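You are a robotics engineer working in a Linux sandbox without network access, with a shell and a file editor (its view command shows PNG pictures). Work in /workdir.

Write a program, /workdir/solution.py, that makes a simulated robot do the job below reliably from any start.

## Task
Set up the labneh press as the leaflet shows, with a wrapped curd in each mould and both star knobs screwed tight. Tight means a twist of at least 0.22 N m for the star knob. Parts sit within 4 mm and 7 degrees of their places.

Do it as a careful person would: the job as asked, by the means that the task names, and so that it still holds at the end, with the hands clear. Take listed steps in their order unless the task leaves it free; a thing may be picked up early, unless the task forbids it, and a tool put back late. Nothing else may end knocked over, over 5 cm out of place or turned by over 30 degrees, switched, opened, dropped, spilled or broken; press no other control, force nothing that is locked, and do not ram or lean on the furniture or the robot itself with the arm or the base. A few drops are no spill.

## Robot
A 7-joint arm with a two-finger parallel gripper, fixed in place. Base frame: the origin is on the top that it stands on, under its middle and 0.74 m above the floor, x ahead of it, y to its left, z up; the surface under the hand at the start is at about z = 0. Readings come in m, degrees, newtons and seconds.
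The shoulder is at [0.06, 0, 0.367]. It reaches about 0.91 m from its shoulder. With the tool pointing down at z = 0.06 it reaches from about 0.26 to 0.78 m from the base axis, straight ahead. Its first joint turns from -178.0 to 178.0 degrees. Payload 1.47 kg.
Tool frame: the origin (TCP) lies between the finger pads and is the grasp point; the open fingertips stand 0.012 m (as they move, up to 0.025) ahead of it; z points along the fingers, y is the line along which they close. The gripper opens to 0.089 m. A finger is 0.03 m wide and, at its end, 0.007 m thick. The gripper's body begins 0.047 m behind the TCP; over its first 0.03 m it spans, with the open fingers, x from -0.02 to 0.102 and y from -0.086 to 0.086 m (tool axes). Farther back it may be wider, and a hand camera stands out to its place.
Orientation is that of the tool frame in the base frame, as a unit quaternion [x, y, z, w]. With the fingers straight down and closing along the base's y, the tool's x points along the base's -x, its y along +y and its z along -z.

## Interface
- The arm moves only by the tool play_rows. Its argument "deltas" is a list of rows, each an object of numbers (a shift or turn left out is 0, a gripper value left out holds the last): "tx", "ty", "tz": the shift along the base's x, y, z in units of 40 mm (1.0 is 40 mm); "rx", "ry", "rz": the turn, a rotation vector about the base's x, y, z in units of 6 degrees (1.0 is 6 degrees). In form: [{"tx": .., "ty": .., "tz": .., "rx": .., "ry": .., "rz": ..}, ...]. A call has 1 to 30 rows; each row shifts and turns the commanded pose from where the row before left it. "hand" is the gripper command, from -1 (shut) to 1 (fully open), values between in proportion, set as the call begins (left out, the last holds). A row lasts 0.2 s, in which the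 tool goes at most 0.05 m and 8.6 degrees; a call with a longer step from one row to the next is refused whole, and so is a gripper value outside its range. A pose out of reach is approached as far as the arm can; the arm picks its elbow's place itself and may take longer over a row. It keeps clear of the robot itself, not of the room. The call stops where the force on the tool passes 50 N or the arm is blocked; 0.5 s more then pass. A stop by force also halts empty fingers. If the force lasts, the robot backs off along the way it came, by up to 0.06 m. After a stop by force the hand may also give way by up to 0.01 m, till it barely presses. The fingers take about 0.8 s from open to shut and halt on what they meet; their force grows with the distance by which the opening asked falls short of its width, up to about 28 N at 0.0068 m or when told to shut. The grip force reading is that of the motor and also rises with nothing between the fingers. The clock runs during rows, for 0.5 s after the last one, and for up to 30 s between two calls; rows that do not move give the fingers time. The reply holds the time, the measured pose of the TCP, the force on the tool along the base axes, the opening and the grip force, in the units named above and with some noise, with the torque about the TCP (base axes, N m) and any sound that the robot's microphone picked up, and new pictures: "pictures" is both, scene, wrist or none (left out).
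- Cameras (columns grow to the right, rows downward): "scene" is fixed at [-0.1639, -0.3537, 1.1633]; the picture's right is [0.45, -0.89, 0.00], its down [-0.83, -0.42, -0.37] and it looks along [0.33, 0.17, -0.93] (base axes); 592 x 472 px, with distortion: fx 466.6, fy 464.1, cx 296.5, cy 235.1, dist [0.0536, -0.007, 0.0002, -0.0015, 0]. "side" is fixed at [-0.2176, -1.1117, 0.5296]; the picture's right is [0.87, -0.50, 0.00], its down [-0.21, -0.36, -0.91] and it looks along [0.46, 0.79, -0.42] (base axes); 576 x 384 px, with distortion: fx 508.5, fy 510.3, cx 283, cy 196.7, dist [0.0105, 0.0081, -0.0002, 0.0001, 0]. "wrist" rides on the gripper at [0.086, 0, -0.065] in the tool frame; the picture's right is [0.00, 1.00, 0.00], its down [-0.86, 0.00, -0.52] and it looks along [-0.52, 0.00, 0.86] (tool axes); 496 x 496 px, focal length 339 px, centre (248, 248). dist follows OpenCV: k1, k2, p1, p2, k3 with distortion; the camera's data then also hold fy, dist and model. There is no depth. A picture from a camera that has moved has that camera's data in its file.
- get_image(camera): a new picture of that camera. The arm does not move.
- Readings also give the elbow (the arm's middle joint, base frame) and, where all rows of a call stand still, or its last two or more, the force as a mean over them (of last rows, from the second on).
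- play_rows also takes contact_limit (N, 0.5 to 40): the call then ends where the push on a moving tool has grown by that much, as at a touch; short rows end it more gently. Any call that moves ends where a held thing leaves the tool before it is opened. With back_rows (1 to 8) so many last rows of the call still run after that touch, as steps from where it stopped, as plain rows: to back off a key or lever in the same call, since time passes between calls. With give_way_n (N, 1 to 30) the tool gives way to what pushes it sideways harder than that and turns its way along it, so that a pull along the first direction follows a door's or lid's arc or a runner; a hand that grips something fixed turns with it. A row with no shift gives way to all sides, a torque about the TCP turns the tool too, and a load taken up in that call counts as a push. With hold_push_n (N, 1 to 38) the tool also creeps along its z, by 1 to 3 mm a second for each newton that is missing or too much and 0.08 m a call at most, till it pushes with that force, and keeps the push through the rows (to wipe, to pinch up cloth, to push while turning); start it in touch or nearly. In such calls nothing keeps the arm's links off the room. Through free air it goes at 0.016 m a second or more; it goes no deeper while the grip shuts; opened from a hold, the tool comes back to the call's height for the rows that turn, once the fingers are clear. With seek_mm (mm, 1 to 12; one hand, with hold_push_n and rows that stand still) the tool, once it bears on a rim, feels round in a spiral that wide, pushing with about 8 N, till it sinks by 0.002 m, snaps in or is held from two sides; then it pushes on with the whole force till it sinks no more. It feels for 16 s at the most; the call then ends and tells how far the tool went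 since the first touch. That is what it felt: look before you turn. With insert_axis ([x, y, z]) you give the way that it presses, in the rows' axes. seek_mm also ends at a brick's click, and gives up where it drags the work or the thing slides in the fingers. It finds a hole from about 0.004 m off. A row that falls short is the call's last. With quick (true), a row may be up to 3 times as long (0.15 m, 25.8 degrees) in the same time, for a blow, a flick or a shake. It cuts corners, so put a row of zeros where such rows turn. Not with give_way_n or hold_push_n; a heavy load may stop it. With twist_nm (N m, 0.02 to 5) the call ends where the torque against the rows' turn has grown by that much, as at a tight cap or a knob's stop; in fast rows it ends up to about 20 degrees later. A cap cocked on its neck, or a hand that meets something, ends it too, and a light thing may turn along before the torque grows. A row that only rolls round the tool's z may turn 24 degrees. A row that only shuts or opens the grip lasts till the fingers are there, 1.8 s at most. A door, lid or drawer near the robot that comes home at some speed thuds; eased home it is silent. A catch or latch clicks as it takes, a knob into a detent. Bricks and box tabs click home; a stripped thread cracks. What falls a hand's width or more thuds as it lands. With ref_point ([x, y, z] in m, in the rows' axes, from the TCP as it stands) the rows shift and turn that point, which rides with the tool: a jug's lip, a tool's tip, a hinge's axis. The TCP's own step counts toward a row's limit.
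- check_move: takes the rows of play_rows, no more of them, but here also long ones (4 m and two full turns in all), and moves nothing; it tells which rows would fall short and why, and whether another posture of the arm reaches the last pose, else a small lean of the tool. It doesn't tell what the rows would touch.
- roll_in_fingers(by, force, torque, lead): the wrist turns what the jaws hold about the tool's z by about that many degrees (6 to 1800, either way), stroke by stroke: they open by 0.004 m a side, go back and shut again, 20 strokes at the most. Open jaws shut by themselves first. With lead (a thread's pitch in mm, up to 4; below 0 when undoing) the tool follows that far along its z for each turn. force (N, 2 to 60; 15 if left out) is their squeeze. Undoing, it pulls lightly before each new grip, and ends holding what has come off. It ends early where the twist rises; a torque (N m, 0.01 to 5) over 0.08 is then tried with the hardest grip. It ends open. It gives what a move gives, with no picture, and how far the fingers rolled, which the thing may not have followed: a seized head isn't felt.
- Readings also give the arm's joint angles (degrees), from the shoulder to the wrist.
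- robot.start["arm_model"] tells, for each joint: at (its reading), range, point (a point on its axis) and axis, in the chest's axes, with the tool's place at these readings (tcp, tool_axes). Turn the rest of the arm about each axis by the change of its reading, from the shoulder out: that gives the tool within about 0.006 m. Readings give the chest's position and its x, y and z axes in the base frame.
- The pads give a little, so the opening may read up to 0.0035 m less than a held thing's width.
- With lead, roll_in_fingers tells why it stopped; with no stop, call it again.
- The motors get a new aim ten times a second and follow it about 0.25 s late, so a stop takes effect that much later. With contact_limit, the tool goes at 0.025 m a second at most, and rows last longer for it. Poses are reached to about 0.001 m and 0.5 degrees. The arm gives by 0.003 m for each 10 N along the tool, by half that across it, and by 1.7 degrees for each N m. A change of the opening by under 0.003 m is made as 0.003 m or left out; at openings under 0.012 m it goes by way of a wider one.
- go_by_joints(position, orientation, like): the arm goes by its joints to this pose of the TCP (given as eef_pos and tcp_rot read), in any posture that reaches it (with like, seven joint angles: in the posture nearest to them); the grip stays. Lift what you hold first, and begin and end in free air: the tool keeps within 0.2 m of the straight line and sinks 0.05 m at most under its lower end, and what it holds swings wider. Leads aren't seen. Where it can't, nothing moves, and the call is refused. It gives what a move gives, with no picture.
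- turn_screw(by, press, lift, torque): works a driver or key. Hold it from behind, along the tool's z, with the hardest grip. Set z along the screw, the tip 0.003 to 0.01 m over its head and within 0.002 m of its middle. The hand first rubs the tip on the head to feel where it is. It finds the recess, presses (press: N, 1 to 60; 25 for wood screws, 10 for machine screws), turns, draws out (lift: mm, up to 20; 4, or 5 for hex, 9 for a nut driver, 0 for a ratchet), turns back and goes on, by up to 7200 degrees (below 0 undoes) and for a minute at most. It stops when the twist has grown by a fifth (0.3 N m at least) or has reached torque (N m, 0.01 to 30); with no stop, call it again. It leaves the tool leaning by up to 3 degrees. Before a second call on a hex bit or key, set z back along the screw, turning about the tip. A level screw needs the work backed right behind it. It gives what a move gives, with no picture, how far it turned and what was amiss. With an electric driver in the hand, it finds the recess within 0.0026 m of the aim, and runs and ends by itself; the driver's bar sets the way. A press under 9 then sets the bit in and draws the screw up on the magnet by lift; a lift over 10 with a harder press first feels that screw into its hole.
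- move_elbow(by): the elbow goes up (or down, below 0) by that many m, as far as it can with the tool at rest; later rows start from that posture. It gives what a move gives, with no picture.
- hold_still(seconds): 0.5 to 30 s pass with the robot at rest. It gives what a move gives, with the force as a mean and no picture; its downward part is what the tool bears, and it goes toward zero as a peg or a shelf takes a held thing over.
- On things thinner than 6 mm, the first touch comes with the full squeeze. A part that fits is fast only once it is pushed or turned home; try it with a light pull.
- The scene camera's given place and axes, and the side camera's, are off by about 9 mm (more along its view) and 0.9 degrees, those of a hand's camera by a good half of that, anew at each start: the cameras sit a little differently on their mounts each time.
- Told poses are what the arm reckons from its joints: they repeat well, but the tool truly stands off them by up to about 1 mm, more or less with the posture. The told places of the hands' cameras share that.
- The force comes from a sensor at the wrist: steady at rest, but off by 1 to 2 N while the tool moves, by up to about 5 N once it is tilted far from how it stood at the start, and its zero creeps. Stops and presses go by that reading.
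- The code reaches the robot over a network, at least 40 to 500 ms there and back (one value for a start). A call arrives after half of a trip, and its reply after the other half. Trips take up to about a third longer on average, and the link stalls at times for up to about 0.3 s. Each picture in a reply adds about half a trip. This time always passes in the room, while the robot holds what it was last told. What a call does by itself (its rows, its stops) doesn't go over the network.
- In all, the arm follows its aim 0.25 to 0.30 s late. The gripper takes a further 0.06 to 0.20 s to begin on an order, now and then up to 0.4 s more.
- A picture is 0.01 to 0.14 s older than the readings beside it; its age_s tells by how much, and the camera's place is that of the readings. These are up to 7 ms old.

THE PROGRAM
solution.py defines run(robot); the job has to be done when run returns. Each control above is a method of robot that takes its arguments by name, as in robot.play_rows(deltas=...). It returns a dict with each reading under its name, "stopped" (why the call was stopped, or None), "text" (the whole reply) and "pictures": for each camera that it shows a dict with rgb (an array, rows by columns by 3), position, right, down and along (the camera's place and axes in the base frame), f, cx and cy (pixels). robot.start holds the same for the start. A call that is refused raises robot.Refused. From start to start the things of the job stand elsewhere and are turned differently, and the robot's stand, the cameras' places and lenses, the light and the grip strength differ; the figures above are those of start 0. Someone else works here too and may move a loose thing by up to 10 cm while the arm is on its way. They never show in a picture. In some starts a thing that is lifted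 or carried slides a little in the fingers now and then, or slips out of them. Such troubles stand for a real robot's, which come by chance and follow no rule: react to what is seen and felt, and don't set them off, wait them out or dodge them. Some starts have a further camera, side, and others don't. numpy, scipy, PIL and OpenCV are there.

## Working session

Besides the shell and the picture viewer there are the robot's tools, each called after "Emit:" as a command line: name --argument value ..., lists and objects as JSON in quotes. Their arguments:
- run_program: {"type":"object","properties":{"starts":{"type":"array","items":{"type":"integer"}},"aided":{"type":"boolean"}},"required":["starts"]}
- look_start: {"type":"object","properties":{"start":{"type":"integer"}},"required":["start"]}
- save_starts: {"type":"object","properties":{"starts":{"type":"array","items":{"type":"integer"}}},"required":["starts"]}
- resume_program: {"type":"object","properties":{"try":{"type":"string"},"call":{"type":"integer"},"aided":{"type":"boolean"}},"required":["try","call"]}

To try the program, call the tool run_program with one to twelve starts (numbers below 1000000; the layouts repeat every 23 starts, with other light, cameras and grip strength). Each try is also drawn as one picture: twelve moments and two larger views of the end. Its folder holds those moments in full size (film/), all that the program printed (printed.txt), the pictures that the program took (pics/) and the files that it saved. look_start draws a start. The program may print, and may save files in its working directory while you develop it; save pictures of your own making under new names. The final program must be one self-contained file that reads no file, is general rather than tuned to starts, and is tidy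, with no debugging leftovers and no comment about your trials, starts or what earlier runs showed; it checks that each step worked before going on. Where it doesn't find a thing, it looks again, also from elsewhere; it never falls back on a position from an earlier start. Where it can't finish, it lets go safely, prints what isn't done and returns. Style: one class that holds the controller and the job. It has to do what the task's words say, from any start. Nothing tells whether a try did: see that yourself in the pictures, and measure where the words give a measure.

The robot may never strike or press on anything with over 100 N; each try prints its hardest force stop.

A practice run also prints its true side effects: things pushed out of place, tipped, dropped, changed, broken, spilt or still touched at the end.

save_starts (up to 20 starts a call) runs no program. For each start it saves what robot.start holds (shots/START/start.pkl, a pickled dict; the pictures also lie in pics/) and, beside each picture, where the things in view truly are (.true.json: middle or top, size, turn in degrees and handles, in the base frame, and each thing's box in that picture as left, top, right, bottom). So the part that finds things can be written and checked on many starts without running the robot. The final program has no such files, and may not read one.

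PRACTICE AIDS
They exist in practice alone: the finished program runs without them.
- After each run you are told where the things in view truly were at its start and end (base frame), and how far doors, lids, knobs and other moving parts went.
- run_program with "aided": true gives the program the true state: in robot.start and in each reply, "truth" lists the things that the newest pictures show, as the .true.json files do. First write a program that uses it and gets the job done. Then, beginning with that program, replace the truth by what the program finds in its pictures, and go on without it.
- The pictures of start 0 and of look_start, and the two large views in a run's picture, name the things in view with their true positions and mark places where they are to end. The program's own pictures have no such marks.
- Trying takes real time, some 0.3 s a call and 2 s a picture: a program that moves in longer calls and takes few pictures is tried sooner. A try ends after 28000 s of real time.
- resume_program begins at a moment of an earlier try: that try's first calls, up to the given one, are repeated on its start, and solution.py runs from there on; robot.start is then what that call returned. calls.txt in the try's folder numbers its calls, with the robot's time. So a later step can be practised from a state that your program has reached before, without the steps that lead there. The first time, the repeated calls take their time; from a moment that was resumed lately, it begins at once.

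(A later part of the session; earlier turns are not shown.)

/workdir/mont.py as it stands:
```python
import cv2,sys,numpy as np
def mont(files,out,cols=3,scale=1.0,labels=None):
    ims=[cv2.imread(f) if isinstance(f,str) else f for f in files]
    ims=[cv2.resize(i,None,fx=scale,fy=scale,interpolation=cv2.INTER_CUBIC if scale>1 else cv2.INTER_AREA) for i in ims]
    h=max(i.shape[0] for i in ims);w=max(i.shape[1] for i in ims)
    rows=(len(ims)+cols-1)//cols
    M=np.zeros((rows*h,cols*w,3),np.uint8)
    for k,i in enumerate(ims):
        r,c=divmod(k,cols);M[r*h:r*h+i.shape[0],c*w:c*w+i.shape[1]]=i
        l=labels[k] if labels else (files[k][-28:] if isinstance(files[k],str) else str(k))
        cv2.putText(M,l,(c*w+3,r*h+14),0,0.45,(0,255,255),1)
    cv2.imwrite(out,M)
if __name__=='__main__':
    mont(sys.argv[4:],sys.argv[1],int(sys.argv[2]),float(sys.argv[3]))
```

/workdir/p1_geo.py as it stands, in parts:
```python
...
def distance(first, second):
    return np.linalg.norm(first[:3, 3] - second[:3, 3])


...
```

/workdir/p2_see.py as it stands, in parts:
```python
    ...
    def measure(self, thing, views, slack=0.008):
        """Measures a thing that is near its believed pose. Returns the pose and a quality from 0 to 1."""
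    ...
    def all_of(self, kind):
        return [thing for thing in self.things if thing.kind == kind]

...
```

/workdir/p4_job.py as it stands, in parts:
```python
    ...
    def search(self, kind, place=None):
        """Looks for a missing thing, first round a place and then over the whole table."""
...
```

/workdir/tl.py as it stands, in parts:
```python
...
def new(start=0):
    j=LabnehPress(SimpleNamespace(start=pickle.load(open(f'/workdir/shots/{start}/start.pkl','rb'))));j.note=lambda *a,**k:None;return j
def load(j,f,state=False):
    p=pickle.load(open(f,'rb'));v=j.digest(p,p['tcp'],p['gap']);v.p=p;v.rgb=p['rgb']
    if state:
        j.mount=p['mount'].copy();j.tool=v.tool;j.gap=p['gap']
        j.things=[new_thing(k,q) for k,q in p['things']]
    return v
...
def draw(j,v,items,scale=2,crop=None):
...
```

View /workdir/runs/016_start1/film.png

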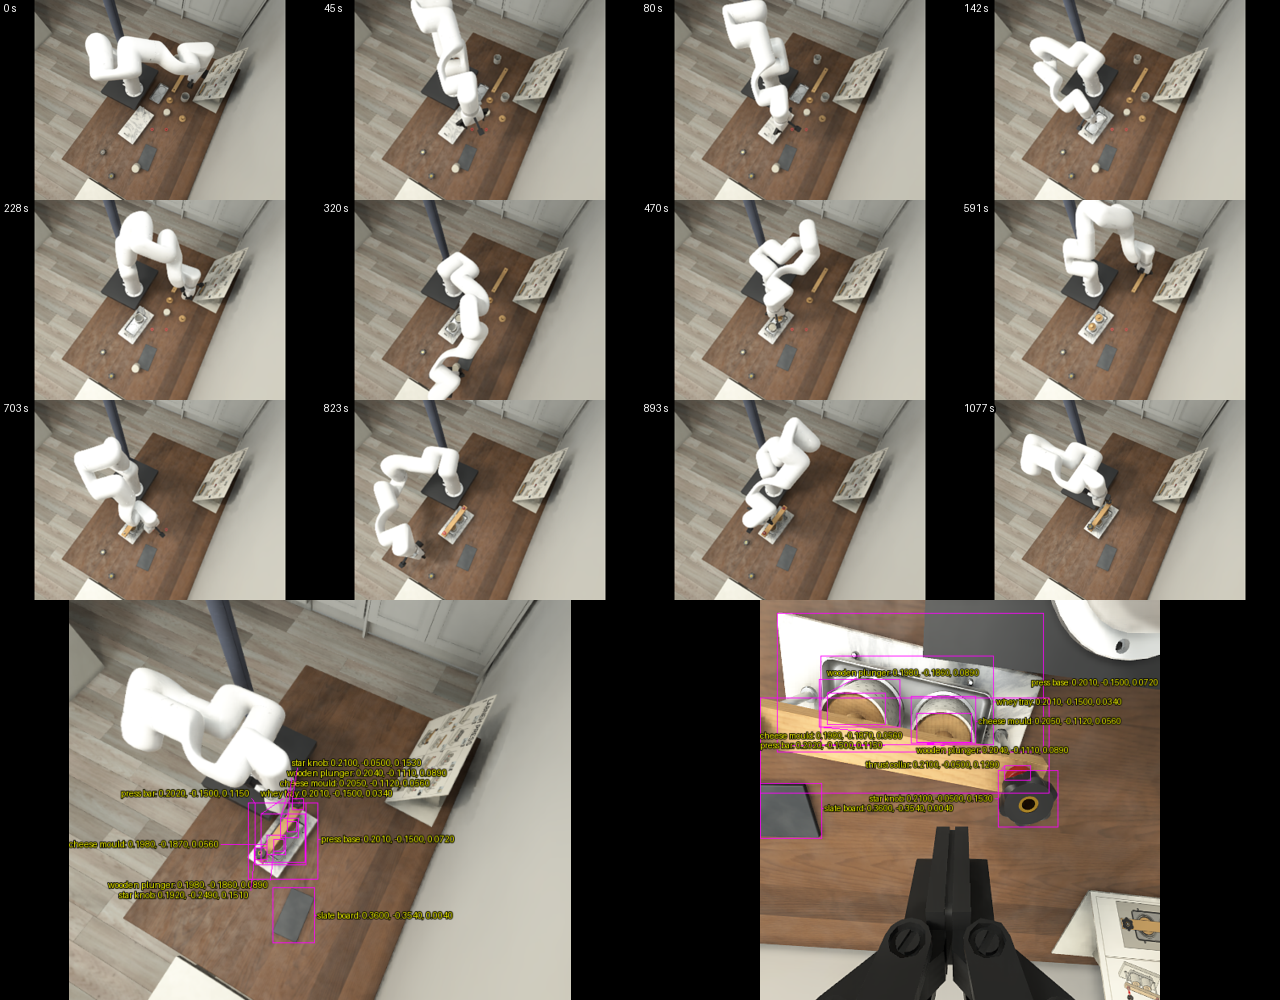

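```bash
cd /workdir && tail -16 runs/016_start1/log.txt | cut -c1-330; echo; sed -n '686,695p' runs/016_start1/log.txt | cut -c1-330;  sed -n '423,436p' runs/016_start1/log.txt | cut -c1-200
```

```text
  #476 t1029 play8 {'contact_limit': 5} [0.198, -0.0992, 0.1728] F [-4.2, -1.9, 0.4] g 0.0348 27.3 q [3, -83, -61, 181, -61, 82, 41] {'stopped': 'stopped in row 4: the force on the tool changed by as much as was aske', 'joints allow': [130.0, -220.0], 'stopped in r': 'the force on the tool changed by as much as was asked; the co
   contact True [-1.11 -0.15 -0.56]
  #477 t1031 play1 {'hand': 0.06741573033707882} [0.1979, -0.0992, 0.1727] F [0.1, -0.2, -0.3] g 0.048 0.1 q [3, -83, -61, 181, -61, 82, 40] {'joints allow': [130.0, -220.0]}
  #478 t1033 play5  [0.1998, -0.0984, 0.2062] F [-0.1, 0.1, -0.6] g 0.048 0.1 q [7, -86, -51, 178, -51, 88, 41] {'joints allow': [160.0, -160.0]}
  #479 t1034 play1 {'pictures': 'wrist'} [0.1997, -0.0984, 0.2061] F [-0.1, 0.0, -0.5] g 0.048 0.1 q [7, -86, -51, 178, -51, 88, 41] {'joints allow': [160.0, -160.0]}
view 103
placed knob [ 0.1986 -0.0982  0.1423] yaw 74.6 tilt 0.0 q 0.48 err [0.6 1.8 0.3] true tilt 0 yaw 45.0
   placed change [-0.47  0.87 -0.  ]
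  #480 t1036 play1 {'hand': 0.258426966292135} [0.1997, -0.0984, 0.2061] F [-0.1, -0.1, -0.6] g 0.056 0.1 q [6, -86, -51, 178, -51, 88, 41] {'joints allow': [160.0, -160.0]}
  #481 t1038 play5  [0.1983, -0.0981, 0.1728] F [0.0, -0.2, -0.2] g 0.056 0.2 q [4, -85, -62, 181, -62, 84, 41] {'joints allow': [130.0, -220.0]}
   aim error [-0.26  0.13 -0.26]
  #482 t1073 roll0 {'by': 200.0, 'force': 25, 'torque': 0.34, 'lead': 1.25} [0.198, -0.1, 0.1717] F [-2.0, 2.0, 1.4] g 0.0352 26.7 q [2, -82, -62, 181, -61, 82, 176] {'stopped': 'the arm has no room for the strokes', 'fingers roll': 131.0, 'strokes': 7}
  #483 t1074 play1 {'pictures': 'wrist'} [0.1981, -0.1, 0.1717] F [-2.5, 2.4, 1.4] g 0.0352 26.6 q [1, -81, -60, 181, -60, 80, 175] {'joints allow': [0.0, -360.0]}
view 104
knob knob [ 0.1986 -0.1006  0.1424] yaw 69.2 tilt 0.0 q 0.74 err [ 0.6 -0.6  0.4] true tilt 0 yaw -86.0
  #484 t1077 play7  [0.199, -0.1001, 0.2525] F [0.0, -0.6, 0.1] g 0.0068 2.3 q [6, -84, -39, 172, -38, 90, 174] {'stopped': 'stopped in row 7: the held thing left the tool; the commanded pose is ', 'joints allow': [20.0, -290.0], 'stopped in r': 'the held thing left the tool; the commanded pose is now the measured o'}

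placed knob [ 0.177  -0.2985  0.1423] yaw -6.0 tilt 0.0 q 0.53 err [1.  0.5 1.3] true tilt 0 yaw 24.0
   placed change [ 0.15 -0.67 -0.  ]
  #457 t976 play1 {'hand': 0.258426966292135} [0.1764, -0.2973, 0.2053] F [-0.4, -0.2, -0.6] g 0.0564 0.1 q [29, 83, -106, 150, 73, 92, -57] {'joints allow': [230.0, -160.0]}
  #458 t978 play5  [0.1772, -0.2982, 0.1724] F [0.1, 0.1, -0.3] g 0.0564 0.0 q [29, 84, -100, 151, 78, 90, -57] {'joints allow': [230.0, -120.0]}
   aim error [ 0.19  0.34 -0.68]
  #459 t987 roll0 {'by': 200.0, 'force': 25, 'torque': 0.34, 'lead': 1.25} [0.1762, -0.2988, 0.1718] F [0.0, -0.2, -0.2] g 0.0532 0.1 q [31, 73, -99, 152, 74, 79, 145] {'fingers roll': 200.0, 'strokes': 2}
  #460 t988 play1 {'pictures': 'wrist'} [0.1763, -0.2988, 0.1718] F [0.0, -0.2, -0.4] g 0.0532 0.0 q [31, 73, -99, 152, 74, 79, 145] {'joints allow': [30.0, -360.0]}
view 99
knob knob [ 0.1754 -0.2988  0.1415] yaw -25.7 tilt 0.0 q 0.73 err [-0.6  0.2  1.5] true tilt 0 yaw -176.0
==== install knob state 460
  #276 t583 play1 {'hand': 0.12359550561797761} [0.1839, -0.2348, 0.1541] F [-0.1, -0.6, -0.3] g 0.0496 0.1 q [53, 62, -102, 165, 72, 65, -45] {'joints allow': [220.0, -170.0]}
  #278 t591 play27  [0.3031, 0.2911, 0.0865] F [-0.1, -0.6, -0.1] g 0.0496 0.0 q [107, 26, -50, 144, 48, 27, -75] {'joints allow': [70.0, -180.0]}
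  #279 t592 play1 {'pictures': 'wrist'} [0.3031, 0.2911, 0.0865] F [-0.1, -0.5, -0.2] g 0.0496 0.0 q [107, 26, -50, 144, 48, 27, -75] {'joints allow': [70.0, -180.0]}
view 60
hover bar [0.3013 0.2701 0.    ] yaw 89.4 tilt 0.0 q 0.93 err [-0.7  1.1  0. ] true tilt 0 yaw -91.0
  #280 t595 play5  [0.3011, 0.2898, 0.0534] F [-0.3, 0.1, -0.6] g 0.0496 0.0 q [100, 31, -40, 142, 58, 23, -81] {'joints allow': [100.0, -190.0]}
  #281 t597 play9 {'contact_limit': 6} [0.3015, 0.2897, 0.0283] F [-0.2, -0.6, -0.1] g 0.0496 0.1 q [96, 36, -35, 140, 65, 22, -87] {'joints allow': [160.0, -190.0]}
  #282 t599 play1 {'hand': -1.0} [0.3015, 0.2898, 0.0284] F [-0.7, -0.5, 1.2] g 0.03 26.7 q [96, 36, -35, 140, 65, 22, -87] {'joints allow': [160.0, -190.0]}
  #283 t600 play1 {'pictures': 'wrist'} [0.3015, 0.2898, 0.0284] F [0.0, -0.5, -0.3] g 0.03 26.1 q [96, 36, -35, 140, 65, 22, -87] {'joints allow': [160.0, -190.0]}
view 61
held bar [0.3014 0.27   0.0023] yaw 89.5 tilt 0.1 q 0.29 err [ 0.4 -0.   2.3] true tilt 0 yaw -91.0
   bias [-0.22 -0.   -2.23] [-0.   -0.03  0.  ]
TROUBLE the bar is not in the fingers
   truth [([0.301, 0.269, 0.009], 0)] tool [0.3015 0.2898 0.0284]
```

```bash
cd /workdir
grep -h "^held" runs/016_start*/log.txt | awk '{for(i=1;i<=NF;i++) if($i=="q") q[$2]=q[$2]" "$(i+1)} END{for(k in q) print k, q[k]}'; for w in hover placed host; do grep -h "^$w" runs/016_start*/log.txt | awk '{for(i=1;i<=NF;i++) if($i=="q") q[$2]=q[$2]" "$(i+1)} END{for(k in q) print "'$w'", k, q[k]}'; done; grep -h -B1 "   slide" runs/016_start*/log.txt | paste - - - | awk '{print}' | sed -E 's/ +/ /g' | grep -v "slide \[ \?-\?0\.[0-7]* -\?0\. -\?0\.[0-7]* \?\]" | cut -c1-200 | head -20; python3 mont.py /tmp/m.png 4 0.8 runs/016_start1/o061_held_bar.jpg $(ls runs/016_start1/*held_bar* | tail -1)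 $(ls runs/016_start5/*held_bar* | head -2) $(ls runs/016_start6/*hover_curd* | tail -2) $(ls runs/016_start6/rec* | head -1) $(ls runs/016_start1/*placed_knob* | tail -1)
```

```text
curd  0.41 0.43 0.46 0.47 0.47 0.53 0.40 0.69 0.65 0.74 0.58 0.81 0.73 0.68 0.68 0.79 0.71 0.69 0.72 0.73 0.75 0.00 0.69 0.73 0.78 0.68 0.69 0.70 0.71 0.76 0.78 0.77 0.75
mould  0.60 0.72 0.77 0.91 0.88 0.82 0.80 0.57 0.51 0.60 0.67 0.75 0.73 0.86 0.79 0.94 0.87 0.78 0.82 0.86 0.85 0.82 0.82 0.91 0.88 0.92 0.87 0.92 0.88 0.91 0.86 0.89 0.86 0.75 0.77 0.89 0.87 0.79 0.82 0.90 0.87 0.71 0.72 0.87 0.86 0.88 0.89
plunger  0.45 0.51 0.50 0.53 0.57 0.64 0.55 0.55 0.77 0.72 0.76 0.78 0.75 0.74 0.79 0.77 0.74 0.78 0.72 0.89 0.79 0.89 0.70 0.83
knob  0.36 0.42 0.41 0.44 0.32 0.48 0.70 0.74 0.67 0.59 0.66 0.65 0.63 0.59 0.54 0.79 0.76 0.72 0.74
collar  0.47 0.52 0.50 0.50 0.77 0.52 0.76 0.73 0.71 0.73 0.73 0.67 0.75 0.77 0.76 0.57 0.73 0.71 0.71 0.70 0.70 0.75 0.90 0.92 0.93 0.84 0.97 0.95 0.77 0.95 0.93 1.00 0.80 0.98
bar  0.29 0.35 0.60 0.55 0.49 0.65 0.61 0.74 0.76 0.74 0.71 0.63 0.60 0.80 0.80 0.90 0.83
tray  0.49 0.51 0.54 0.48 0.52 0.53 0.35 0.62 0.63 0.58 0.65 0.52 0.60 0.55 0.57 0.50 0.60
hover curd  0.70 0.63 0.72 0.68 0.68 0.70 0.67 0.66 0.40 0.69 0.73 0.69 0.68 0.73 0.64 0.73 0.18 0.19 0.20 0.19 0.20 0.19 0.19 0.69 0.77
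hover mould  0.98 0.95 0.97 0.96 0.87 0.89 0.86 0.89 0.86 0.89 0.00 0.93 0.96 0.69 0.84 0.74 0.87 0.90 0.45 0.89 0.96 0.98 0.97 0.98 0.96
hover plunger  0.88 0.41 0.79 0.82 0.79 0.90 0.78 0.90 0.81 0.90 0.00 0.81 0.74
hover knob  0.60 0.60 0.57 0.54 0.57 0.60 0.54 0.55 0.46 0.55
hover collar  0.96 0.96 0.95 0.96 0.91 0.97 0.95 0.96 0.93 0.96 0.96 0.97 0.92 0.94 0.97 0.94 0.91 0.94
hover bar  0.93 0.94 0.94 0.90 0.97 0.95 0.97 0.99 0.98
hover tray  0.67 0.60 0.52 0.51 0.52 0.53 0.56 0.55 0.53 0.59 0.63
placed curd  0.64 0.66 0.68 0.54 0.62 0.46 0.77 0.69 0.56 0.35 0.54
placed mould  0.86 0.83 0.88 0.86 0.58 0.74 0.65 0.85 0.90 0.63 0.84 0.70 0.72 0.88 0.87
placed plunger  0.73 0.68 0.64 0.59 0.62 0.69 0.70 0.57 0.55 0.68
placed knob  0.53 0.48 0.53 0.58 0.60 0.27 0.60
placed collar  0.70 0.65 0.63 0.67 0.62 0.69 0.71 0.56 0.67
placed bar  0.88 0.93 0.90 0.92 0.90
placed tray  0.44 0.52 0.45 0.50 0.54 0.64 0.65 0.54
host base  0.95 1.00 1.00 0.95 0.89 0.97 0.86 0.91 0.99 0.96 0.98 1.00 0.95 0.94 0.98 0.96 1.00 1.00 0.85 0.87 0.91 0.96 1.00 0.90 1.00 0.96 0.94 0.97 0.93
host mould  0.74 0.87 0.81 0.80 0.84 0.84 0.82 0.86 0.75 0.73 0.83 0.80 0.77 0.87 0.89 0.85 0.78 0.84 0.84 0.85 0.84
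host tray  0.75 0.69 0.73 0.69 0.71 0.60 0.80 0.60 0.50 0.77 0.61 0.47 0.79 0.62 0.83
held mould [ 0.1917 -0.1634 0.0678] yaw -50.9 tilt 0.3 q 0.51 err [-0.2 -0.4 1.8] true tilt 0 yaw 70.0	 slide [ 0.72 -0. -1.06] [-0. -0.17 0. ]	--
held mould [ 0.184 -0.2348 0.0675] yaw -50.3 tilt 1.1 q 0.67 err [ 0.3 -0.2 0.5] true tilt 1 yaw -128.0	 slide [-1.41 -0. 0.38] [ 0. -1.19 -0. ]	--
held curd [ 0.3234 -0.5396 0.0309] yaw -60.3 tilt 2.1 q 0.47 err [0. 1. 0.8] true tilt 1 yaw -126.0	 slide [ 0.9 -0. -0.44] [-0. 2.57 0. ]	--
held plunger [0.351 0.0725 0.0309] yaw 14.6 tilt 1.4 q 0.53 err [-2.6 -0.4 -0.1] true tilt 0 yaw -163.0	 slide [-0.28 -0. -0.04] [-0. -1.31 -0. ]	--
held plunger [ 0.0083 -0.2934 0.028 ] yaw -105.0 tilt 1.0 q 0.64 err [ 0.3 1.3 -1. ] true tilt 0 yaw 84.0	 slide [-0.93 -0. 0.8 ] [ 0. -1.09 0. ]	--
held plunger [ 0.1837 -0.2363 0.106 ] yaw -65.5 tilt 1.5 q 0.55 err [-0.1 -0.6 1. ] true tilt 1 yaw 124.0	 slide [ 0.36 -0. -1.11] [ 0. -1.77 0. ]	--
held bar [ 0.1883 -0.2 0.1664] yaw -95.8 tilt 1.6 q 0.60 err [ 0.3 -0.7 2.4] true tilt 0 yaw 84.0	 slide [ 0.94 0. -1.9 ] [0. 1.84 0. ]	--
held collar [ 0.1777 -0.2981 0.1673] yaw -65.7 tilt 0.7 q 0.50 err [-0.4 0.9 -0.7] true tilt 0 yaw -110.0	 slide [-0.11 -0. -2.29] [-0. 0.33 0. ]	--
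held knob [ 0.0749 -0.3976 0.0284] yaw 30.1 tilt 0.5 q 0.42 err [-0.2 1.3 -1.6] true tilt 1 yaw 0.0	 slide [-1.11 -0. 0.88] [ 0. -0.3 -0. ]	--
held knob [ 0.1981 -0.0985 0.1653] yaw 84.0 tilt 0.3 q 0.48 err [-1. 0.5 -0.7] true tilt 1 yaw 46.0	 slide [0.18 0. 0.57] [ 0. 0.56 -0. ]	--
held tray [ 0.1259 -0.2526 0.0565] yaw 136.5 tilt 0.4 q 0.53 err [ 0.8 -0.5 0.2] true tilt 1 yaw 136.0	 slide [0.22 0. 0.69] [-0. 0.57 -0. ]	--
held bar [ 0.1251 -0.2523 0.1679] yaw -43.5 tilt 1.2 q 0.49 err [0.2 0.6 2.9] true tilt 0 yaw -43.0	 slide [-0.45 0. -2.62] [ 0. -1.35 0. ]	--
held collar [ 0.0739 -0.4001 0.031 ] yaw -90.2 tilt 0.2 q 0.71 err [-0.1 -0.1 -0. ] true tilt 0 yaw -173.0	 slide [ 0.22 0. -0.18] [-0. 0.29 -0. ]	--
held collar [ 0.0739 -0.3999 0.0307] yaw -90.3 tilt 0.2 q 0.75 err [-0.1 0.1 -0.3] true tilt 0 yaw -172.0	 slide [ 0.18 0. -0.13] [ 0. 0.39 -0. ]	--
held collar [ 0.0732 -0.3997 0.0301] yaw -90.2 tilt 0.2 q 0.76 err [ 0.2 -0.7 0.1] true tilt 0 yaw -171.0	 slide [ 0.09 0. -0.16] [-0. -0.03 0. ]	--
held collar [ 0.0746 -0.3994 0.0307] yaw -90.5 tilt 0.3 q 0.71 err [ 0.6 -0.4 -0.3] true tilt 0 yaw -170.0	 slide [ 0.08 0. -0.06] [-0. 0.2 0. ]	--
held tray [0.2316 0.0979 0.0502] yaw -68.0 tilt 0.1 q 0.62 err [ 0.7 -0.1 -0.1] true tilt 1 yaw 112.0	 slide [-0.37 -0. 5.6 ] [-0. 0.38 -0. ]	--
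held curd [0.2156 0.1316 0.1026] yaw 52.9 tilt 2.4 q 0.73 err [-0.9 -0.7 -1.4] true tilt 0 yaw -3.0	 slide [-1.63 -0. 2.03] [-0. -2.53 0. ]	--
held curd [ 0.2722 -0.3386 0.0301] yaw -60.2 tilt 0.9 q 0.68 err [0.5 0.3 0.1] true tilt 0 yaw 31.0	 slide [-0.28 -0. 0.04] [ 0. -0.89 -0. ]	--
held plunger [0.2181 0.1329 0.1047] yaw 37.8 tilt 0.5 q 0.74 err [ 0. -0.1 0.7] true tilt 0 yaw -22.0	 slide [ 0.08 -0. -0.36] [-0. 0.38 -0. ]	--
```

View /tmp/m.png

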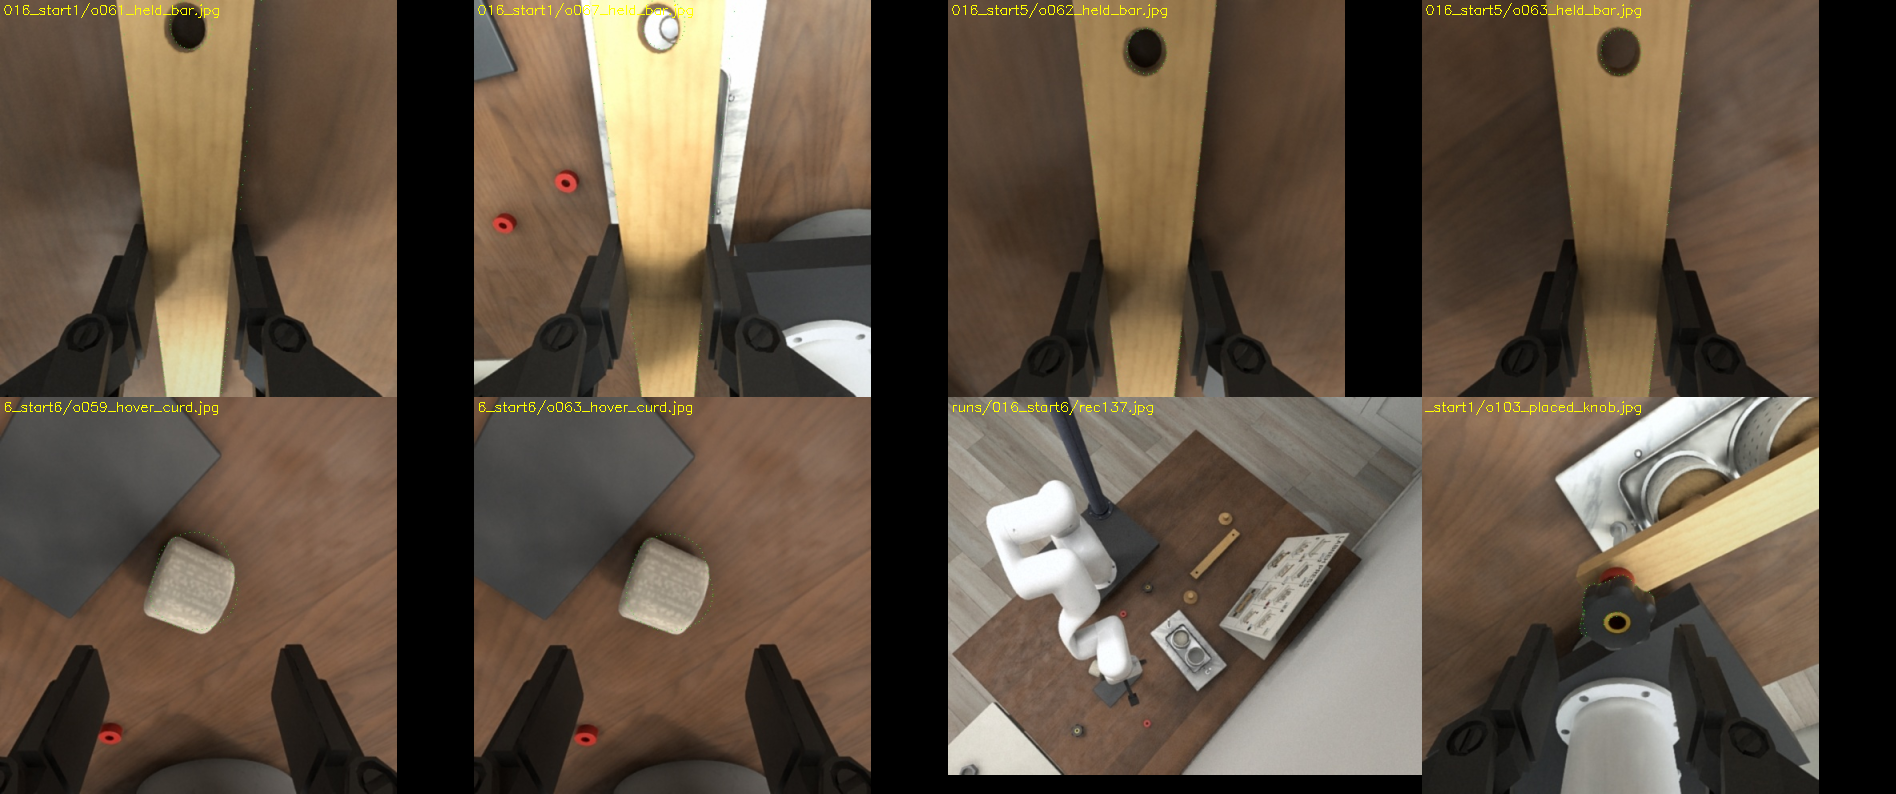

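```bash
cd /workdir && cat > a.py <<'E'
from tl import *
import re
ims=[]
for s,pat,k in ((5,'hover_knob',0),(7,'hover_knob',0),(5,'held_knob',0),(7,'knob_knob',0),(5,'hover_curd',0),(7,'hover_plunger',-1)):
    j=new(s);f=sorted(glob.glob(f'runs/016_start{s}/o*_{pat}.jpg'))[k];n=re.search(r'o(\d+)_',f).group(1)
    v=load(j,f'runs/016_start{s}/v{n}.pkl',True);kind=pat.split('_')[1];t=min(j.all_of(kind),key=lambda t:distance(t.pose,v.tool));t.pose,q=j.measure(t,[v],.003);print(s,q,t.pose[:3,3])
    ims.append(draw(j,v,[t],4,crop=520))
cv2.imwrite('/tmp/m.png',np.vstack([np.hstack(ims[k:k+3]) for k in (0,3)]))
E
python3 a.py
```

```text
5 0.6030094840472786 [ 0.2926 -0.3159 -0.    ]
7 0.46277469195315074 [ 0.3396  0.0932 -0.    ]
5 0.34163200792477294 [ 0.2924 -0.3157 -0.    ]
7 0.40655639953652567 [ 0.6288 -0.1539  0.1412]
5 0.6844104602220831 [ 0.4231 -0.4776 -0.    ]
7 0.7354910687764805 [ 0.7033 -0.0636  0.    ]
```

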